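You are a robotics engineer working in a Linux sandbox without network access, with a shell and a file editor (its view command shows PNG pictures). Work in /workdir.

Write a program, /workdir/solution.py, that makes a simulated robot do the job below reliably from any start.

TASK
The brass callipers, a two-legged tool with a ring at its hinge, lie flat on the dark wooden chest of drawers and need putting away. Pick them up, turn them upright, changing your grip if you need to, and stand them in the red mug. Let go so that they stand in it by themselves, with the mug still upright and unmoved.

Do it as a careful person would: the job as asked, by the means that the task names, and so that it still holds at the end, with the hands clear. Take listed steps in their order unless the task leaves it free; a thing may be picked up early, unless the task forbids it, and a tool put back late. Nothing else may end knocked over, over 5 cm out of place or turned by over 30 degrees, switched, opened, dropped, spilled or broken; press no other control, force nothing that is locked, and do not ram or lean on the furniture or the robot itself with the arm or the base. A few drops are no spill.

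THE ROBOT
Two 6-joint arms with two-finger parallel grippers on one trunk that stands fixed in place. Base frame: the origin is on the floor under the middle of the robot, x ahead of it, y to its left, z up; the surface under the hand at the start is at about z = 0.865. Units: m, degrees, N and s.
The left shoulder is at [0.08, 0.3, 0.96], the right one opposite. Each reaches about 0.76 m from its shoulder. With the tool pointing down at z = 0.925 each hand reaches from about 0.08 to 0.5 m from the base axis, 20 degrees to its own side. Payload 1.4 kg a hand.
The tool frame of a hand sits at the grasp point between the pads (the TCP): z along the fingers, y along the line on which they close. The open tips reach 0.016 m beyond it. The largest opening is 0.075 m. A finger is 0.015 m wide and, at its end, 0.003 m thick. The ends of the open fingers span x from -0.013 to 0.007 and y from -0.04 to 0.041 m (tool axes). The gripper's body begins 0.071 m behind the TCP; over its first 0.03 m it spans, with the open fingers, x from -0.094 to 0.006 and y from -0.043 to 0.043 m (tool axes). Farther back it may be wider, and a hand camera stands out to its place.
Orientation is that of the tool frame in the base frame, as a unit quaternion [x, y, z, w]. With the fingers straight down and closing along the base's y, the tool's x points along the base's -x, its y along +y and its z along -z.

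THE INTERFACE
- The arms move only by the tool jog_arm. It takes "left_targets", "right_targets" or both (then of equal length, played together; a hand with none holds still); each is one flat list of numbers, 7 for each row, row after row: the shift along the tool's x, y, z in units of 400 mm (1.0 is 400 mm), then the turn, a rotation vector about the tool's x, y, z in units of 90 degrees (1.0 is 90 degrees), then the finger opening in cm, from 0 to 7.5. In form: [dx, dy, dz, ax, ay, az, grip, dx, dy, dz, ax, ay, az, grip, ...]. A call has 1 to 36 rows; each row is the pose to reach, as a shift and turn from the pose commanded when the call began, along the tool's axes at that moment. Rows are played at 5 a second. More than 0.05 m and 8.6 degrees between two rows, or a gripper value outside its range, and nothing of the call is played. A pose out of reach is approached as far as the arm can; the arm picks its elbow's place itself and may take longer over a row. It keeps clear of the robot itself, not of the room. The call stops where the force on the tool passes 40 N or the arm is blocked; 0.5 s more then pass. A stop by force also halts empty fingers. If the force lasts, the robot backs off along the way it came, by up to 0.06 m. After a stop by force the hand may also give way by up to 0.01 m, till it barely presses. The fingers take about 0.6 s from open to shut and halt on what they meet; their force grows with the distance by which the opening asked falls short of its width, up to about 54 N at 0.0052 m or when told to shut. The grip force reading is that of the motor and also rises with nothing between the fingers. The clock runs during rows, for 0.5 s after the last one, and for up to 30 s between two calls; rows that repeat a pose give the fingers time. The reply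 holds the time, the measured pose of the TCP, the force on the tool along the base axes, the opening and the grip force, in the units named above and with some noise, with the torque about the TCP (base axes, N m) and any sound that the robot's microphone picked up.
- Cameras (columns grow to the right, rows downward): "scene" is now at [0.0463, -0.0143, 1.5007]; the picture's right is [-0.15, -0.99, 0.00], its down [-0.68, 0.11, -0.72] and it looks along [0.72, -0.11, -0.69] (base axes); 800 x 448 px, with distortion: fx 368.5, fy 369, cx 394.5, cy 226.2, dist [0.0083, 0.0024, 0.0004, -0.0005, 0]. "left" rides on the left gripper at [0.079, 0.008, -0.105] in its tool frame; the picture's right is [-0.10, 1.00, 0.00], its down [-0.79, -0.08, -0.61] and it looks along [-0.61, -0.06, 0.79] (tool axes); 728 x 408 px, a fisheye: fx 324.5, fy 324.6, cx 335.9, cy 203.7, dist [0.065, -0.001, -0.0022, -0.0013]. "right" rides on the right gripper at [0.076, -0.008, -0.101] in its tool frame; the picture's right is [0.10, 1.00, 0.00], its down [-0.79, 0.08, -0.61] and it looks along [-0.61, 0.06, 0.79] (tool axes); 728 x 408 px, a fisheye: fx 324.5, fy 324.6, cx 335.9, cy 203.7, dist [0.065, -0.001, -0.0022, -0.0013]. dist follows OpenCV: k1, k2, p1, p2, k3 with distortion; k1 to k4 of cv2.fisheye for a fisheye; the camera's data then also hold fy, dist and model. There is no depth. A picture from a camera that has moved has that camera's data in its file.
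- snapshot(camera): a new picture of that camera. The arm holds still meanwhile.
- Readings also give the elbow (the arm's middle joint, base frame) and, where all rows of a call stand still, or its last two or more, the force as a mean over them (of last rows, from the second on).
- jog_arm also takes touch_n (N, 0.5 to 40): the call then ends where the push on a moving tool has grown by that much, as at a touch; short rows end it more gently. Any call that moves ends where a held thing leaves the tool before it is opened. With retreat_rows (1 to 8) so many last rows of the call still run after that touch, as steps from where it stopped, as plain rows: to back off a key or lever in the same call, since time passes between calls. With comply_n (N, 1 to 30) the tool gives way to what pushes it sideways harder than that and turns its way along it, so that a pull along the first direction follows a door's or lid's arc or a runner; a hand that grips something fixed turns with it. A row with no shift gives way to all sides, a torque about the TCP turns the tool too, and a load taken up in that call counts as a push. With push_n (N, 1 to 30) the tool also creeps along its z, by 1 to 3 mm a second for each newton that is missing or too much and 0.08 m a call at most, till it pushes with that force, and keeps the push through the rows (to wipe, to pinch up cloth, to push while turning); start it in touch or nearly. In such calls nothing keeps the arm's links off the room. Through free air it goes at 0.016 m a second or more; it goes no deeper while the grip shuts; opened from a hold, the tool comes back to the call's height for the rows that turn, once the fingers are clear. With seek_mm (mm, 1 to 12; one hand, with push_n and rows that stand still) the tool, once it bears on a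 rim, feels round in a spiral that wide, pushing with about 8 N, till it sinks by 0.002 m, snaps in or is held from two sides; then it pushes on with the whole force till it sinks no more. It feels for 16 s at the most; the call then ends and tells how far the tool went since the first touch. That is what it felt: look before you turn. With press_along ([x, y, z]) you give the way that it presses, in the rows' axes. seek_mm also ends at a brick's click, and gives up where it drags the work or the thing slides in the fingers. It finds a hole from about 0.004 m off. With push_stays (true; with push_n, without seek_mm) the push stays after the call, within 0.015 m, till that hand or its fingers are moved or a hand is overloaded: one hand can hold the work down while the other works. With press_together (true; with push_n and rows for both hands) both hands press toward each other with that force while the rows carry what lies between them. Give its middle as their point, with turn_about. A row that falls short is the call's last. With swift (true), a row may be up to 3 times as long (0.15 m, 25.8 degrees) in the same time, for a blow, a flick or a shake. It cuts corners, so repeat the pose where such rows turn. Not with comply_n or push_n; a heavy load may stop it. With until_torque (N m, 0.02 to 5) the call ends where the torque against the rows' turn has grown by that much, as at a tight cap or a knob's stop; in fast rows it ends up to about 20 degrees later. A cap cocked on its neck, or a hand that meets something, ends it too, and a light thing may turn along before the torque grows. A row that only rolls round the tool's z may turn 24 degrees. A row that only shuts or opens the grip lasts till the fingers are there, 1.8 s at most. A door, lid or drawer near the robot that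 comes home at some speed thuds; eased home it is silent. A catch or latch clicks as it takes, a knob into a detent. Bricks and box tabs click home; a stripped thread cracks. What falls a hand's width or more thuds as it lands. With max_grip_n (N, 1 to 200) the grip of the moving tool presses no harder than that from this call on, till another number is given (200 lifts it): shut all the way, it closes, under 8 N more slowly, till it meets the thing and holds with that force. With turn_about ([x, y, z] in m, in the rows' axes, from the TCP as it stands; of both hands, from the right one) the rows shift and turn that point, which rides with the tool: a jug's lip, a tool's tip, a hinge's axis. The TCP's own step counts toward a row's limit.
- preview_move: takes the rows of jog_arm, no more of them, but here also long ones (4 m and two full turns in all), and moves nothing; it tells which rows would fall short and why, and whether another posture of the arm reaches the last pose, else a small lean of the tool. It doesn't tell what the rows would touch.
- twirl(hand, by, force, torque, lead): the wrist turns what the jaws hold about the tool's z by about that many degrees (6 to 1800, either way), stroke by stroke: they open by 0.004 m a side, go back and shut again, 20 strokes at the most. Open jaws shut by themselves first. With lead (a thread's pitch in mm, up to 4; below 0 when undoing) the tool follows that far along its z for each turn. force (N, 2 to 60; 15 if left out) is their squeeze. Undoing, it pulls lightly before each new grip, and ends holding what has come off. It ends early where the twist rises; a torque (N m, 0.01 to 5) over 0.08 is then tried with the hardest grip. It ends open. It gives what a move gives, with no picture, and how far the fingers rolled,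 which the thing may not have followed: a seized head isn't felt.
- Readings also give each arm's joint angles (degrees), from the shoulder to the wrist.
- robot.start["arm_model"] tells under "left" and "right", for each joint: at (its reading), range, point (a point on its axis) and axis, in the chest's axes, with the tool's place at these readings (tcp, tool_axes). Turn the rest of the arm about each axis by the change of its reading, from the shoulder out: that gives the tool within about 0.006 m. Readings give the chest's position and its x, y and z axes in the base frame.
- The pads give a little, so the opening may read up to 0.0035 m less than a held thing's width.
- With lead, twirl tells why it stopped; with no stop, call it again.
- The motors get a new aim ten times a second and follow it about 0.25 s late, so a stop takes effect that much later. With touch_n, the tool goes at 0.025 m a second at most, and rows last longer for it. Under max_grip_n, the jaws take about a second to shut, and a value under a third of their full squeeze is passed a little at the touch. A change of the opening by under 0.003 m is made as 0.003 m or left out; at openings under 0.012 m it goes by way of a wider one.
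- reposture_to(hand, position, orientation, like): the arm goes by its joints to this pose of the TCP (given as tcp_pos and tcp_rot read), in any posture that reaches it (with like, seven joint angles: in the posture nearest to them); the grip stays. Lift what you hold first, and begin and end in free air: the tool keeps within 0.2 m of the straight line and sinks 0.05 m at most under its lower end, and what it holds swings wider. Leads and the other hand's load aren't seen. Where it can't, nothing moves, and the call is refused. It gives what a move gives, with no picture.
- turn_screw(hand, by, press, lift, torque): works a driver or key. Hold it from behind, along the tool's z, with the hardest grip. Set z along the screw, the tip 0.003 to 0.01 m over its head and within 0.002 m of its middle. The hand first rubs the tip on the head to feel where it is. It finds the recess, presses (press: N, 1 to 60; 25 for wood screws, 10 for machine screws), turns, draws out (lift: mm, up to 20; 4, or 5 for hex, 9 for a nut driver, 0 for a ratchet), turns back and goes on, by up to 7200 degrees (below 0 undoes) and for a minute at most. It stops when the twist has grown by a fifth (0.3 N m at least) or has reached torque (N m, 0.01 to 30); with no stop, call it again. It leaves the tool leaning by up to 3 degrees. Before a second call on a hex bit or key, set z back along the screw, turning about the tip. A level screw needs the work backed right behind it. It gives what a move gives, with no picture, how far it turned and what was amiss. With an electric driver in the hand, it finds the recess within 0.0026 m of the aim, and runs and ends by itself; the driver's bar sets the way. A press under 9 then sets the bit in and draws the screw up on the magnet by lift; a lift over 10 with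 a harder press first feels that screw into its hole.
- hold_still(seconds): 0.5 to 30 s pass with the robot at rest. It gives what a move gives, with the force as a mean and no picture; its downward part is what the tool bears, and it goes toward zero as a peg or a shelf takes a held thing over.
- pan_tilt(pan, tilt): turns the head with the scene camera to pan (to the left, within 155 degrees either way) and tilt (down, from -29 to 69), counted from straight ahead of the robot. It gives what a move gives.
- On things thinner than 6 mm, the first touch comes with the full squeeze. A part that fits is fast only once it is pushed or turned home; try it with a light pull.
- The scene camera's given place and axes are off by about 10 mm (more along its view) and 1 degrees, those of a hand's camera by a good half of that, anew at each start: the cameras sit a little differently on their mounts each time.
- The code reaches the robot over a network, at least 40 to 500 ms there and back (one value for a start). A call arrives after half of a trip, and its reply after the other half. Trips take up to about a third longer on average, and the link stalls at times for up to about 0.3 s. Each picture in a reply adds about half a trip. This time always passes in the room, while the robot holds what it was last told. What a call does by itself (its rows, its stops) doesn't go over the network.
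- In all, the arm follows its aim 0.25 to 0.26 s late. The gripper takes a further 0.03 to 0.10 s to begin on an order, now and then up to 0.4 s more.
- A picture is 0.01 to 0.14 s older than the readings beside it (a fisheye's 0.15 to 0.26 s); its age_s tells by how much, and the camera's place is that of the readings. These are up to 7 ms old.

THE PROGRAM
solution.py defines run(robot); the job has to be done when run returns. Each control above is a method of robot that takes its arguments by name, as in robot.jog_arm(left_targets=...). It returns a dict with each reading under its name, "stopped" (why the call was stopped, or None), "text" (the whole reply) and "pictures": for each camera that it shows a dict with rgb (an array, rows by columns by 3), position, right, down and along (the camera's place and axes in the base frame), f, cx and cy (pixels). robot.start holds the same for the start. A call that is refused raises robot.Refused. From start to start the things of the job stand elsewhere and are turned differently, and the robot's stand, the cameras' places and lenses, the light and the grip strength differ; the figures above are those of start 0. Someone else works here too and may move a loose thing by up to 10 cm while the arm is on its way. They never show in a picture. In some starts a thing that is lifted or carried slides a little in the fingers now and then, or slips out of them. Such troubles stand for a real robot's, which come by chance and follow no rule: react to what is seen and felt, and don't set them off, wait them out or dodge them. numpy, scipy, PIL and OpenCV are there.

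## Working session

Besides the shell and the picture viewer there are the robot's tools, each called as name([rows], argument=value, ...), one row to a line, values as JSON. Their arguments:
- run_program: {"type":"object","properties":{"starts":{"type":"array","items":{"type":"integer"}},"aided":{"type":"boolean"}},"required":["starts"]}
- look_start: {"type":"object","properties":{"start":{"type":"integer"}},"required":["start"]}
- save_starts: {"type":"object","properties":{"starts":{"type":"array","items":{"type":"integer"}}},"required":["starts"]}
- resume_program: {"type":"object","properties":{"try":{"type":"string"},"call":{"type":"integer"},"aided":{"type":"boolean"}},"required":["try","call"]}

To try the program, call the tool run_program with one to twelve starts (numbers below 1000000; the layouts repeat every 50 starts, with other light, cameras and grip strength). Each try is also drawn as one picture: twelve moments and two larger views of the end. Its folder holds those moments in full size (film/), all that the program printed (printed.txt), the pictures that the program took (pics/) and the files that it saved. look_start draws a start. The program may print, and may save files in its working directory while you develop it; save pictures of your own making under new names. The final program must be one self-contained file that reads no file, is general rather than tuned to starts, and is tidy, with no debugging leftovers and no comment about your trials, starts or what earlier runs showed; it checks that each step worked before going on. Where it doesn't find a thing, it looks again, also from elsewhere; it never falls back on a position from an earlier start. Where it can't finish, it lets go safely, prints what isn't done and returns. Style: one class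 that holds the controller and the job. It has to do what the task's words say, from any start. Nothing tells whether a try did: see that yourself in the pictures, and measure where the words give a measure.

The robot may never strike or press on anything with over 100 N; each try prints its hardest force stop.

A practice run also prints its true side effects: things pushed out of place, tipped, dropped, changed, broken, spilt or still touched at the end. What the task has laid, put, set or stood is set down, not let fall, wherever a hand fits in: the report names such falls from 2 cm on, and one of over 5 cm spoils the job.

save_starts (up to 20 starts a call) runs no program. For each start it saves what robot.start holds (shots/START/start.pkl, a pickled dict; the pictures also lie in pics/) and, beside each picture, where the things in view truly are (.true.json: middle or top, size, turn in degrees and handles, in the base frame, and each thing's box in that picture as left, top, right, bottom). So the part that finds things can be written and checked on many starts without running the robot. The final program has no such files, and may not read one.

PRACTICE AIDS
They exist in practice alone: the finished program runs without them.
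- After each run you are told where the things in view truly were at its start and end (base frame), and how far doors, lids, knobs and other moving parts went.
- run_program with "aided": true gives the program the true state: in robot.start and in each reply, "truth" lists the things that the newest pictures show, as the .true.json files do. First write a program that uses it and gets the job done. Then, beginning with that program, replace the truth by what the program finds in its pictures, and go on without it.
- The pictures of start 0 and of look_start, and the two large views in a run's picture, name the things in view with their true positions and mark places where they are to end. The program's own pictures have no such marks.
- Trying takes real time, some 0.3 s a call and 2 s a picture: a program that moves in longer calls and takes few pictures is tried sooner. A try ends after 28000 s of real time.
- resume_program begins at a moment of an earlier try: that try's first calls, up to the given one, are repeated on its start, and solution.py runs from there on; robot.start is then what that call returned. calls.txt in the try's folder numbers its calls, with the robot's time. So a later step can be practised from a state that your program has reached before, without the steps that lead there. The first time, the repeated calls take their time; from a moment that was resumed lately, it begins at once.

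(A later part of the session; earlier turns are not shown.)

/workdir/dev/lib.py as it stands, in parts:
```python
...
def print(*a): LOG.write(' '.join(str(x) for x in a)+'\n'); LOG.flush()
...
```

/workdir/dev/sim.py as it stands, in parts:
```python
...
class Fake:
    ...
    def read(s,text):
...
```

```bash
cd /workdir && sed -n 960,1384p solution.py
```

```text
                 if like is None or (grip.hand, grip.facing) == (like.hand, like.facing)]
        for goals, yaws, costs in self.slide_goals(carriers, hinge, yaw):
            plans = []
            for grip, pull in product(grips, FIRST_PULLS) if len(goals) else []:
                hinges, headings = self.slide_ways(hinge, yaw, goals, yaws, grip, pull)
                total = costs + self.slide_costs(hinges, headings, grip)
                total += self.misgivings(grip) + abs(pull[1]) / 0.04
                best = total.argmin()
                plans.append((total[best], grip, hinges[best], headings[best]))
            plan = min(plans, key=lambda plan: plan[0], default=(np.inf,))
            if np.isfinite(plan[0]):
                return plan[1:]
        raise Setback('no way to bring the callipers within reach')

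    def sliding_grips(self, hinge, yaw):
        """The grips with which the callipers can be slid from where they lie."""
        for hand, facing, spot in product(SIDE, (0, 180), (*LEG_SPOTS, HINGE)):
            grips = [Grip(hand, spot, facing, tilt) for tilt in range(6, spot.steepest + 1, 4)]
            yield from [grip for grip in grips if self.grip_fits(hinge, yaw, grip, 0.006)][:3:2]

    def misgivings(self, grip):
        """A cost for each time that a grip like this one has failed."""
        return sum(0.7 + 0.7 * (grip.spot is other.spot) for other in self.failed_grips
                   if (other.hand, other.facing) == (grip.hand, grip.facing))

    @staticmethod
    def slide_ways(hinge, yaw, goals, yaws, grip, pull):
        """Poses of the callipers on ways that begin with a straight pull, back or aside."""
        back = turn('z', yaw + grip.facing) @ pull
        part = np.r_[np.zeros(3), np.linspace(0, 1, 13)]
        pulled = np.r_[0, 1 / 3, 2 / 3, np.ones(13)][:, None]
        hinges = hinge + pulled * back + part[:, None] * (goals - hinge - back)[:, None]
        return hinges, yaw + part * (yaws - yaw)[:, None]

    def slide_costs(self, hinges, yaws, grip):
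        """What speaks against each way of sliding; infinite for one that cannot be gone."""
        pos, rot = grip_pose(hinges, yaws, grip)
        balls = hand_balls(grip.spot.opening)
        axes = turn('z', yaws)
        fingertips = carry(balls[:2, :3], pos, rot)
        points = np.concatenate([carry(CALLIPERS_BALLS[:, :3], hinges, axes), fingertips], -2)
        free = self.on_map(self.clutter, points) - np.r_[CALLIPERS_BALLS[:, 3], balls[:2, 3]]
        hand_room, own_room = self.room(pos, rot, balls), self.room(hinges, axes, CALLIPERS_BALLS)
        room = np.minimum(hand_room, own_room)
        crowding = short_of(np.minimum(free[:, :1], 0.016), free).max((1, 2))
        nearness = short_of(np.minimum(room[:, :1], 0.03), room).max(1)
        overhang = short_of(self.edge + 0.015, fingertips[..., 0]).max((1, 2))
        balance = (hinges + axes @ BALANCE)[..., 0] - self.edge
        margin = joint_margin(grip.hand, pos, rot).min(1)
        possible = ((margin > 3) & (crowding < 0.018) & (overhang < 0.03)
                    & (hand_room.min(1) > 0.005)
                    & (own_room.min(1) > np.minimum(own_room[:, 0] - 0.003, 0.005))
                    & (balance.min(1) >= np.minimum(balance[:, 0], 0.04)))
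        cost = (crowding / 0.008 + nearness / 0.012 + overhang / 0.015 + grip.tilt / 30
                + short_of(0.025, room[:, 0]) / 0.01 + 0.3 * (grip.hand == 'left')
                + short_of(7, margin) / 5 + self.on_map(self.pale, points).mean((1, 2)))
        return np.where(possible, cost, np.inf)

    # --------------------------------------------------------------------------------- handling

    def station(self, grip, middle, way):
        """A pose from which the hand's camera shows all that lies round a place, best facing so."""
        outward = heading(middle - SHOULDER[grip.hand])
        balls = hand_balls(grip.spot.opening)
        stations = []
        for part, height, tilt in product((0, 0.3, 0.6, 1), (0.16, 0.19, 0.22), range(4, 47, 6)):
            facing = way + part * wrap(outward - way)
            rot = orient(facing, tilt)
            back = 0.125 + height * np.tan(np.radians(tilt + 4))
            pos = middle - back * turn('z', facing)[:, 0] + height * UP - rot @ HAND_EYE
            if joint_margin(grip.hand, pos, rot) > 5:
                flaws = 0.01 * part + 0.05 * height + 0.0002 * abs(tilt - BEST_TILT)
                stations.append((min(self.berth, self.room(pos, rot, balls)) - flaws, (pos, rot)))
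        if not stations:
            raise Setback('no place from which the hand can look at the callipers')
        return max(stations, key=lambda station: station[0])[1]

    def approach(self, grip, hinge, yaw):
        """Bring the open hand to where its camera shows all of the callipers, and look.

        Gives their place and axes, and how far that is from where the head saw them.
        """
        hand, middle = grip.hand, hinge + turn('z', yaw) @ BALANCE
        self.opening[hand] = grip.spot.opening
        station = self.station(grip, middle, yaw + grip.facing)
        expected = hinge
        for _ in range(2):
            self.travel(hand, station)
            self.settle(hand, 0.006, 1)
            if self.mug_has_moved(*self.look('scene')):
                raise Setback('the mug has been moved')
            place, axes = self.inspect(hand, hinge, yaw)
            offset = (place + axes @ BALANCE - middle) * [1, 1, 0]
            if abs(wrap(heading(axes[:, 0]) - yaw)) > 10:
                break
            if np.linalg.norm((place - expected)[:2]) < 0.016:
                self.shift_scene(offset)
                return place, axes, offset
            self.park(hand)
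            again = self.find_lying(*self.look('scene'))
            if again is None or np.linalg.norm(again[0] - hinge) > 0.005:
                break
            expected = place
        raise Setback('the callipers have been moved')

    def touch_down(self, hand, first, highest=0.0):
        """Go down by first, then in short steps till the tool rests lightly on something.

        Above the height highest, only a clear push counts as resting.
        """
        self.shift(hand, -first * UP, step=0.008)
        for _ in range(15):
            height = self.pose(hand)[0][2]
            self.shift(hand, -0.004 * UP, rest=1)
            lag = self.lag(hand)[2]
            if height - self.pose(hand)[0][2] < 0.0012 and (height < highest or lag > 0.008):
                self.shift(hand, max(0.004, lag - 0.005) * UP)
                return
        raise Setback('nothing was met on the way down')

    def come_down(self, grip, place, axes):
        """Set the open fingers on the top astride the spot; gives the callipers' pose there."""
        hand = grip.hand
        shown, height = (0.05, 0.017) if grip.spot is HINGE else (LEG_LENGTH, 0.022)
        local_pos, local_rot = grip_pose(-grip.spot.place, 0, grip, height)
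        for _ in range(3):
            level = turn('z', heading(axes[:, 0]))
            spot = place + level @ grip.spot.place
            askew = rotation(np.clip(rotation_vector(axes @ level.T), -3, 3)) @ level
            if joint_margin(hand, spot + askew @ local_pos, askew @ local_rot) > 2:
                level = askew
            self.travel(hand, (spot + level @ local_pos, level @ local_rot))
            self.settle(hand)
            place, axes = self.follow(hand, spot - axes @ grip.spot.place, axes, shown)
            pos = self.pose(hand)[0]
            miss = place + axes @ grip.spot.place + level @ local_pos - pos
            self.shift(hand, miss * [1, 1, 0], exact=False)
            contact = pos[2] - height + max(miss[2], 0)
            self.touch_down(hand, self.aim[hand][0][2] - contact - 0.004)
            if grip.spot is not HINGE:
                return place, axes
            pos, rot = self.pose(hand)
            place[2] = (pos + rot @ PINCH)[2] + 0.005
            place, axes = self.follow(hand, place, axes, shown)
            miss = (place - 0.005 * axes[:, 2] - pos) @ rot - PINCH
            if abs(miss[0]) < 0.004 and abs(miss[1]) < 0.006:
                return place, axes
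            self.rise(hand, 0.02)
        raise Setback('the fingers did not come to the hinge')

    def close_on(self, grip, force):
        self.set_opening(grip.hand, 0, max_grip_n=force)
        if not grip.spot.widths[0] < self.gap(grip.hand) < grip.spot.widths[1]:
            raise Setback('the fingers did not close on the callipers')

    def let_go(self, hand, opening):
        """Open on the top without pressing on it, and rise clear of the callipers."""
        self.shift(hand, 0.7 * self.lag(hand))
        self.set_opening(hand, opening)
        self.rise(hand, 0.03)

    def slide(self, carriers, hinge, yaw):
        """Draw the callipers over the top to where their hinge can be taken from above."""
        grip, hinges, yaws = self.plan_slide(carriers, hinge, yaw)
        self.failed_grips.append(grip)
        place, axes, offset = self.approach(grip, hinge, yaw)
        hinges = hinges + offset
        if np.linalg.norm(offset) > 0.007:
            grip, hinges, yaws = self.plan_slide(carriers, hinge + offset, yaw, grip)
            self.opening[grip.hand] = grip.spot.opening
        self.come_down(grip, place, axes)
        try:
            self.close_on(grip, 30)
            pos, rot = grip_pose(hinges, yaws, grip)
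            start, tool = self.aim[grip.hand]
            fade = np.linspace(1, 0, len(pos))[:, None]
            pos += (start - pos[0]) * np.c_[fade, fade, np.ones_like(fade)]
            self.move(grip.hand, list(zip(pos, rot @ rot[0].T @ tool))[1:], step=0.015, swing=5)
            self.steer(grip.hand, np.r_[pos[-1, :2], self.pose(grip.hand)[0][2]])
            self.check_hold(grip.hand)
        finally:
            self.let_go(grip.hand, grip.spot.opening - 0.006)
        self.failed_grips.clear()
        self.failed_takes = 0

    def take(self, hand, hinge, yaw, tilt):
        """Take the callipers by the hinge and lift them off the top."""
        grip = Grip(hand, HINGE, 0, tilt)
        self.failed_takes += 1
        place, axes, _ = self.approach(grip, hinge, yaw)
        most, _ = self.carriers().get(hand, (0, 0))
        tilt = self.hinge_tilt(hand, place, heading(axes[:, 0]), most, spare=0, room=0.005)
        if not np.isfinite(tilt):
            raise Setback('the hinge is out of reach')
        place, axes = self.come_down(grip._replace(tilt=tilt), place, axes)
        self.hold = Hold(hand, self.pose(hand), as_load(self.pose(hand), place, axes))
        self.close_on(grip, 200)
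        self.failed_takes = 0
        self.rise(hand, 0.05)

    def lay_back(self):
        """End a carry that went wrong: what is still held goes back to where it was taken."""
        hand, (pos, rot), load = self.hold
        if self.gap(hand) > EMPTY and self.pose(hand)[0][2] > pos[2] + 0.01:
            self.park(OTHER[hand])
            self.draw_out(hand, load)
            self.travel(hand, (pos + 0.03 * UP, rot), load, exact=False)
            if np.linalg.norm(self.pose(hand)[0] - pos) > 0.055:
                raise Setback('the callipers could not be brought back')
            self.touch_down(hand, 0.02, pos[2] + 0.004)
        self.let_go(hand, HINGE.opening)
        self.hold = None

    def draw_out(self, hand, load):
        """Lift the held callipers well above the rim if they hang in the mug or near it."""
        pos, rot = self.pose(hand)
        tips = pos + rot @ (load[0] + load[1] @ TIPS) - self.mug - MUG_HEIGHT * UP
        hanging = (rot @ load[1])[2, 0] > 0.7
        if hanging and np.linalg.norm(tips[:2]) < 0.15 and tips[2] < HOVER - 0.01:
            self.shift(hand, (HOVER - tips[2]) * UP, step=0.01, exact=False)

    def check_hold(self, hand):
        if self.gap(hand) < EMPTY:
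            raise Setback('the callipers slipped out of the fingers')

    def check_load(self, hand, load):
        """The same load, unless the hand's own camera shows that it has slipped."""
        self.check_hold(hand)
        view, maps = self.look(hand)
        pos, rot = self.pose(hand)
        hinge, axes = pos + rot @ load[0], rot @ load[1]
        place, found, share = find_gripped(view, maps['brass'], hinge, axes)
        slipped = (np.linalg.norm(place - hinge) > 0.007
                   or found[:, 0] @ axes[:, 0] < np.cos(np.radians(7)))
        return as_load((pos, rot), place, found) if slipped and share > 0.22 else load

    def watch_posts(self, hand):
        """Two lists of poses from which the free hand sees the mug from different sides."""
        rim = self.mug + MUG_HEIGHT * UP
        balls = hand_balls(0.075)
        pos, rot = self.aim[OTHER[hand]]
        forearm = np.linspace(pos + rot @ WRIST, self.readings[OTHER[hand] + '_elbow'], 8)
        other = np.vstack([carry_balls(balls, pos, rot), np.c_[forearm, np.full(8, 0.05)]])
        other = np.vstack([other - [0, 0, down, 0] for down in (0, 0.07, 0.14)])
        behind = heading(rot[:, 2])
        posts = {}
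        for aside, tilt, distance in product(range(40, 121, 5), (33, 22, 42),
                                             (0.33, 0.37, 0.29, 0.42)):
            way = behind - SIDE[hand] * aside
            rot = orient(way, tilt)
            pos = rim - distance * orient(way, tilt + 27)[:, 2] - rot @ HAND_EYE
            centres = carry(balls[:, :3], pos, rot)[:, None]
            apart = np.linalg.norm(centres - other[:, :3], axis=-1) - other[:, 3] - balls[:, 3:]
            if (abs(way) < 85 and joint_margin(hand, pos, rot) > 8 and apart.min() > 0.055
                    and self.room(pos, rot, balls) > 0.04):
                posts.setdefault((aside, tilt), (pos, rot))
        if not posts:
            raise Setback('no place from which the free hand can watch')
        first = min(posts)[0]
        return [[posts[key] for key in sorted(posts, key=lambda key: abs(key[0] - aside))[:4]]
                for aside in (first + 45, first)]

    def watch(self, hand, posts, tips, axes):
        """Sight the tips from the first of these posts that serves, and keep that one first."""
        for _ in posts:
            self.travel(hand, posts[0], exact=False)
            sighting = self.sight_tips(hand, tips, axes)
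            if sighting:
                return sighting
            posts.append(posts.pop(0))
        return None

    def sight_tips(self, camera, tips, axes):
        """Where a camera shows the tips against the mug, with rows that weigh that; or None."""
        sight = self.look_at_mug(camera)
        if sight is None:
            return None
        view, maps = sight
        place, found, share = find_held(view, maps['brass'], tips, axes)
        if share < 0.4:
            return None
        ray = unit(place - view['pos'])
        across = unit(np.cross(ray, found[:, 0]))
        if camera == 'scene':
            return place, np.array([across / 0.004])
        blur = np.interp(share, (0.4, 0.65), (3, 1))
        height_blur = np.interp(abs(ray @ axes[:, 1]), (0.8, 0.92), (0.003, 0.01))
        return place, np.array([across / 0.001, np.cross(ray, across) / height_blur]) / blur

    def turn_upright(self, hand, load):
        """Raise the hinge till the legs hang down, still over the free place where they lay."""
        pos, rot = self.aim[hand]
        axes = turn('z', heading(rot @ load[1][:, 0])) @ turn('y', BEST_TILT - 90)
        pose = np.r_[pos[:2], TOP + 0.19], axes @ load[1].T
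        if joint_margin(hand, *pose) > 4 and self.room(pose[0], axes, CALLIPERS_BALLS) > 0.03:
            self.travel(hand, pose, load)

    def hover(self, hand, load):
        """Hold the callipers upright over the mug; gives the other hand's places to watch from."""
        pose = self.standing_pose(hand, load, SPARES)
        if pose is None:
            raise Setback('the mug is out of reach')
        self.park(OTHER[hand])
        self.travel(hand, (pose[0] + HOVER * UP, pose[1]), load)
        self.opening[OTHER[hand]] = 0.075
        return self.watch_posts(OTHER[hand])

    def line_up(self, hand, load):
        """Bring the tips close over the mug's mouth; gives the tool's place with them in it."""
        sides, mug = self.hover(hand, load), self.mug
        error = np.zeros(3)
        for _ in range(8):
            felt = self.check_load(hand, load)
            pos, rot = self.pose(hand)
            axes = rot @ load[1]
            tips = pos + rot @ load[0] + axes @ TIPS
            sightings = [self.sight_tips('scene', tips + error, axes)]
            if felt is not load or np.linalg.norm(self.mug - mug) > 0.015:
                self.draw_out(hand, load)
                load, sides, mug = felt, self.hover(hand, felt), self.mug
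                continue
            sightings += [self.watch(OTHER[hand], posts, tips + error, axes) for posts in sides]
            sides.reverse()
            sightings = [sighting for sighting in sightings if sighting]
            if len(sightings) < 2:
                break
            error = blend([(tips, np.eye(3) / 0.014), *sightings]) - tips
            miss = tips + error - self.entry(axes)
            if np.linalg.norm(miss[:2]) < 0.005 and miss[2] < 0.05:
                return pos - miss, load
            self.steer(hand, pos - miss + (0.036 + self.lag(hand)[2]) * UP, 0.0012)
        raise Setback('the tips could not be brought over the mug')

    def lower(self, hand, mouth, depth, stride):
        """Lower the tips to a depth under the mouth; tells whether they got there freely."""
        for _ in range(10):
            height = self.pose(hand)[0][2]
            left = height - mouth[2] + depth
            if left < 0.004:
                return True
            self.steer(hand, np.r_[mouth[:2], height - min(stride, left)], 0.002)
            self.check_hold(hand)
            if self.lag(hand)[2] > HELD_UP:
                break
        return False

    def sees_legs_inside(self, hand, axes):
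        """Whether the free hand's camera shows that both legs have gone into the mouth."""
        for post in self.watch_posts(hand)[1][:2]:
            self.travel(hand, post, exact=False)
            sight = self.look_at_mug(hand)
            if sight and legs_in_mouth(*sight, self.mug, axes):
                return True
        return False

    def release(self, hand):
        """Open and draw the hand back from the standing callipers."""
        self.set_opening(hand, 0.05, max_grip_n=200)
        self.hold = None
        back = unit(self.aim[hand][1][:, 2] * [1, 1, 0])
        self.shift(hand, 0.015 * UP - 0.08 * back, step=0.015, exact=False)

    def stand(self):
        """Turn the callipers upright, lower them to the mug's floor and leave them there.

        A tip that lands on the rim holds the tool up or turns the callipers in the fingers.
        """
        hand = self.hold.hand
        load = self.check_load(hand, self.hold.load)
        self.turn_upright(hand, load)
        for _ in range(3):
            mouth, load = self.line_up(hand, self.check_load(hand, load))
            if (self.lower(hand, mouth, 0.03, 0.012) and self.check_load(hand, load) is load
                    and self.sees_legs_inside(OTHER[hand], self.pose(hand)[1] @ load[1])
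                    and self.lower(hand, mouth, MUG_DEPTH - 0.016, 0.026)):
                self.touch_down(hand, 0.004, mouth[2] - MUG_DEPTH + 0.01)
                self.release(hand)
                return
            self.draw_out(hand, load)
        raise Setback('the callipers did not go into the mug')

    def attempt(self):
        """Look, then do the next thing that is needed; tells whether the job is done."""
        if self.hold:
            self.lay_back()
        lying = self.survey()
        if lying is None:
            return True
        hinge, yaw = lying
        carriers, spare = self.carriers(), 0.005 + 0.01 * self.failed_takes
        tilts = {hand: float(self.hinge_tilt(hand, hinge, yaw, most, spare))
                 for hand, (most, _) in carriers.items()}
        hand = min(tilts, key=lambda hand: tilts[hand] / 5 + carriers[hand][1])
        if np.isfinite(tilts[hand]):
            self.take(hand, hinge, yaw, tilts[hand])
            self.stand()
        else:
            self.slide(carriers, hinge, yaw)
        return False

    def wind_up(self):
        """Put down what is still held and take both hands away."""
        with suppress(Setback, self.robot.Refused):
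            if self.hold:
                self.lay_back()
        with suppress(Setback, self.robot.Refused):
            if self.hold:
                self.let_go(self.hold.hand, HINGE.opening)
            for hand in SIDE:
                self.park(hand)

    def run(self):
        for _ in range(ATTEMPTS):
            try:
                if self.attempt():
                    print('The callipers stand in the mug.')
                    return
            except (Setback, self.robot.Refused) as setback:
                print('Setback:', setback)
        self.wind_up()
        print('Not done: the callipers were not seen standing in the mug.')


def run(robot):
    CallipersJob(robot).run()
```

```bash
cd /workdir && cp solution.py dev/final_v12.py && cp -r dev/src dev/src_v12 && python -c "import ast,sys; ast.parse(open('solution.py').read()); import solution; print('ok')" && grep -n "DEV\|self.log\|open(" solution.py
```

```text
ok
```

run_program(starts=[557,568])

```text
start 557: the program ran to its end; ended at 145 s after 98 calls; force stops 0; side effects: none; picture: runs/033_start557/film.png
truly, at the start (base frame, m): brass map callipers middle [0.573, -0.02, 0.872], turned -90.0 degrees; red mug top [0.53, 0.099, 0.872], turned -7.0 degrees; magnifying glass middle [0.49, -0.22, 0.874], turned -90.0 degrees; wax tin middle [0.48, -0.42, 0.876], turned -90.0 degrees; plan chest paper drawer middle [0.528, -0.19, 0.754], slid to 0.0 (shut 0.0, open 0.344); duster middle [0.48, -0.55, 0.88]; polishing pad middle [0.63, -0.42, 0.88]; mug middle [0.548, 0.097, 0.912], turned -7.0 degrees; plan chest prints drawer middle [0.528, -0.19, 0.632], slid to 0.0 (shut 0.0, open 0.344); book middle [0.602, 0.403, 0.9], turned -90.0 degrees; book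 middle [0.606, 0.432, 0.901], turned -90.0 degrees; book middle [0.612, 0.493, 0.911], turned -90.0 degrees; book middle [0.63, 0.463, 0.918], turned -90.0 degrees; wax drawer middle [0.726, -0.3, 1.071], slid to -0.0 (shut 0.0, open 0.104); book middle [0.607, 0.547, 0.893], turned -90.0 degrees; book middle [0.635, 0.519, 0.914], turned -90.0 degrees
truly, at the end (base frame, m): brass map callipers middle [0.528, 0.125, 0.956], turned 4.0 degrees; red mug top [0.53, 0.099, 0.872], turned -7.0 degrees; wax tin middle [0.48, -0.42, 0.876], turned -90.0 degrees; magnifying glass middle [0.49, -0.22, 0.874], turned -90.0 degrees; duster middle [0.48, -0.55, 0.88]; book middle [0.602, 0.403, 0.9], turned -90.0 degrees; book middle [0.606, 0.432, 0.901], turned -90.0 degrees; book middle [0.612, 0.493, 0.911], turned -90.0 degrees; mug middle [0.548, 0.097, 0.912], turned -7.0 degrees; polishing pad middle [0.63, -0.42, 0.88]; book middle [0.63, 0.463, 0.918], turned -90.0 degrees; plan chest paper drawer middle [0.528, -0.19, 0.754], slid to 0.0 (shut 0.0, open 0.344); book middle [0.607, 0.547, 0.893], turned -90.0 degrees; book middle [0.635, 0.519, 0.914], turned -90.0 degrees; book middle [0.61, 0.573, 0.891], turned -90.0 degrees; book middle [0.625, 0.591, 0.911], turned -90.0 degrees
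truly, parts that move: plan chest paper drawer slides from 0 (shut) to 344 (open) mm: 0 at the start, 0 to 0 on the way, 0 at the end; plan chest prints drawer slides from 0 (shut) to 344 (open) mm: 0 at the start, 0 to 0 on the way, 0 at the end; wax drawer slides from 0 (shut) to 104 (open) mm: -0 at the start, -0 to -0 on the way, -0 at the end; cord drawer slides from 0 (shut) to 104 (open) mm: -0 at the start, -0 to -0 on the way, -0 at the end; thread drawer slides from 0 (shut) to 104 (open) mm: 0 at the start, 0 to 0 on the way, 0 at the end; corners drawer slides from 0 (shut) to 104 (open) mm: -0 at the start, -0 to -0 on the way, -0 at the end; chalk drawer slides from 0 (shut) to 104 (open) mm: -0 at the start, -0 to -0 on the way, -0 at the end; screws drawer slides from 0 (shut) to 104 (open) mm: 0 at the start, 0 to 0 on the way, 0 at the end
The callipers stand in the mug.

start 568: the program ran to its end; ended at 141 s after 85 calls; force stops 0; side effects: none; picture: runs/033_start568/film.png
truly, at the start (base frame, m): brass map callipers middle [0.573, -0.12, 0.872], turned -90.0 degrees; red mug top [0.501, 0.021, 0.872], turned -90.0 degrees; magnifying glass middle [0.49, -0.32, 0.874], turned -90.0 degrees; plan chest paper drawer middle [0.528, -0.29, 0.754], slid to 0.0 (shut 0.0, open 0.344); book middle [0.602, 0.303, 0.9], turned -90.0 degrees; book middle [0.606, 0.332, 0.901], turned -90.0 degrees; wax tin middle [0.48, -0.52, 0.876], turned -90.0 degrees; book middle [0.612, 0.393, 0.911], turned -90.0 degrees; book middle [0.63, 0.363, 0.918], turned -90.0 degrees; book middle [0.607, 0.447, 0.893], turned -90.0 degrees; book middle [0.635, 0.419, 0.914], turned -90.0 degrees; book middle [0.61, 0.473, 0.891],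 turned -90.0 degrees; plan chest prints drawer middle [0.528, -0.29, 0.632], slid to 0.0 (shut 0.0, open 0.344); book middle [0.625, 0.491, 0.911], turned -90.0 degrees; book middle [0.613, 0.507, 0.901], turned -90.0 degrees; mug middle [0.501, 0.003, 0.912], turned -90.0 degrees
truly, at the end (base frame, m): brass map callipers middle [0.522, 0.037, 0.956], turned -53.0 degrees; red mug top [0.501, 0.021, 0.872], turned -90.0 degrees; magnifying glass middle [0.49, -0.32, 0.874], turned -90.0 degrees; wax tin middle [0.48, -0.52, 0.876], turned -90.0 degrees; book middle [0.602, 0.303, 0.9], turned -90.0 degrees; book middle [0.606, 0.332, 0.901], turned -90.0 degrees; plan chest paper drawer middle [0.528, -0.29, 0.754], slid to 0.0 (shut 0.0, open 0.344); book middle [0.612, 0.393, 0.911], turned -90.0 degrees; book middle [0.607, 0.447, 0.893], turned -90.0 degrees; book middle [0.63, 0.363, 0.918], turned -90.0 degrees; duster middle [0.48, -0.65, 0.88]; book middle [0.61, 0.473, 0.891], turned -90.0 degrees; book middle [0.635, 0.419, 0.914], turned -90.0 degrees; book middle [0.613, 0.507, 0.901], turned -90.0 degrees; book middle [0.625, 0.491, 0.911], turned -90.0 degrees; book middle [0.608, 0.534, 0.904], turned -90.0 degrees
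truly, parts that move: plan chest paper drawer slides from 0 (shut) to 344 (open) mm: 0 at the start, 0 to 0 on the way, 0 at the end; plan chest prints drawer slides from 0 (shut) to 344 (open) mm: 0 at the start, 0 to 0 on the way, 0 at the end; thread drawer slides from 0 (shut) to 104 (open) mm: 0 at the start, 0 to 0 on the way, 0 at the end; wax drawer slides from 0 (shut) to 104 (open) mm: -0 at the start, -0 to -0 on the way, -0 at the end; corners drawer slides from 0 (shut) to 104 (open) mm: -0 at the start, -0 to -0 on the way, -0 at the end; chalk drawer slides from 0 (shut) to 104 (open) mm: -0 at the start, -0 to -0 on the way, -0 at the end; screws drawer slides from 0 (shut) to 104 (open) mm: 0 at the start, 0 to 0 on the way, 0 at the end; bands drawer slides from 0 (shut) to 104 (open) mm: -0 at the start, -0 to -0 on the way, -0 at the end
The callipers stand in the mug.
```

```bash
cd /workdir && cmp solution.py dev/final_v12.py && echo same && ls runs | tail -4
```

```text
same
032_start479
032_start514
033_start557
033_start568
```

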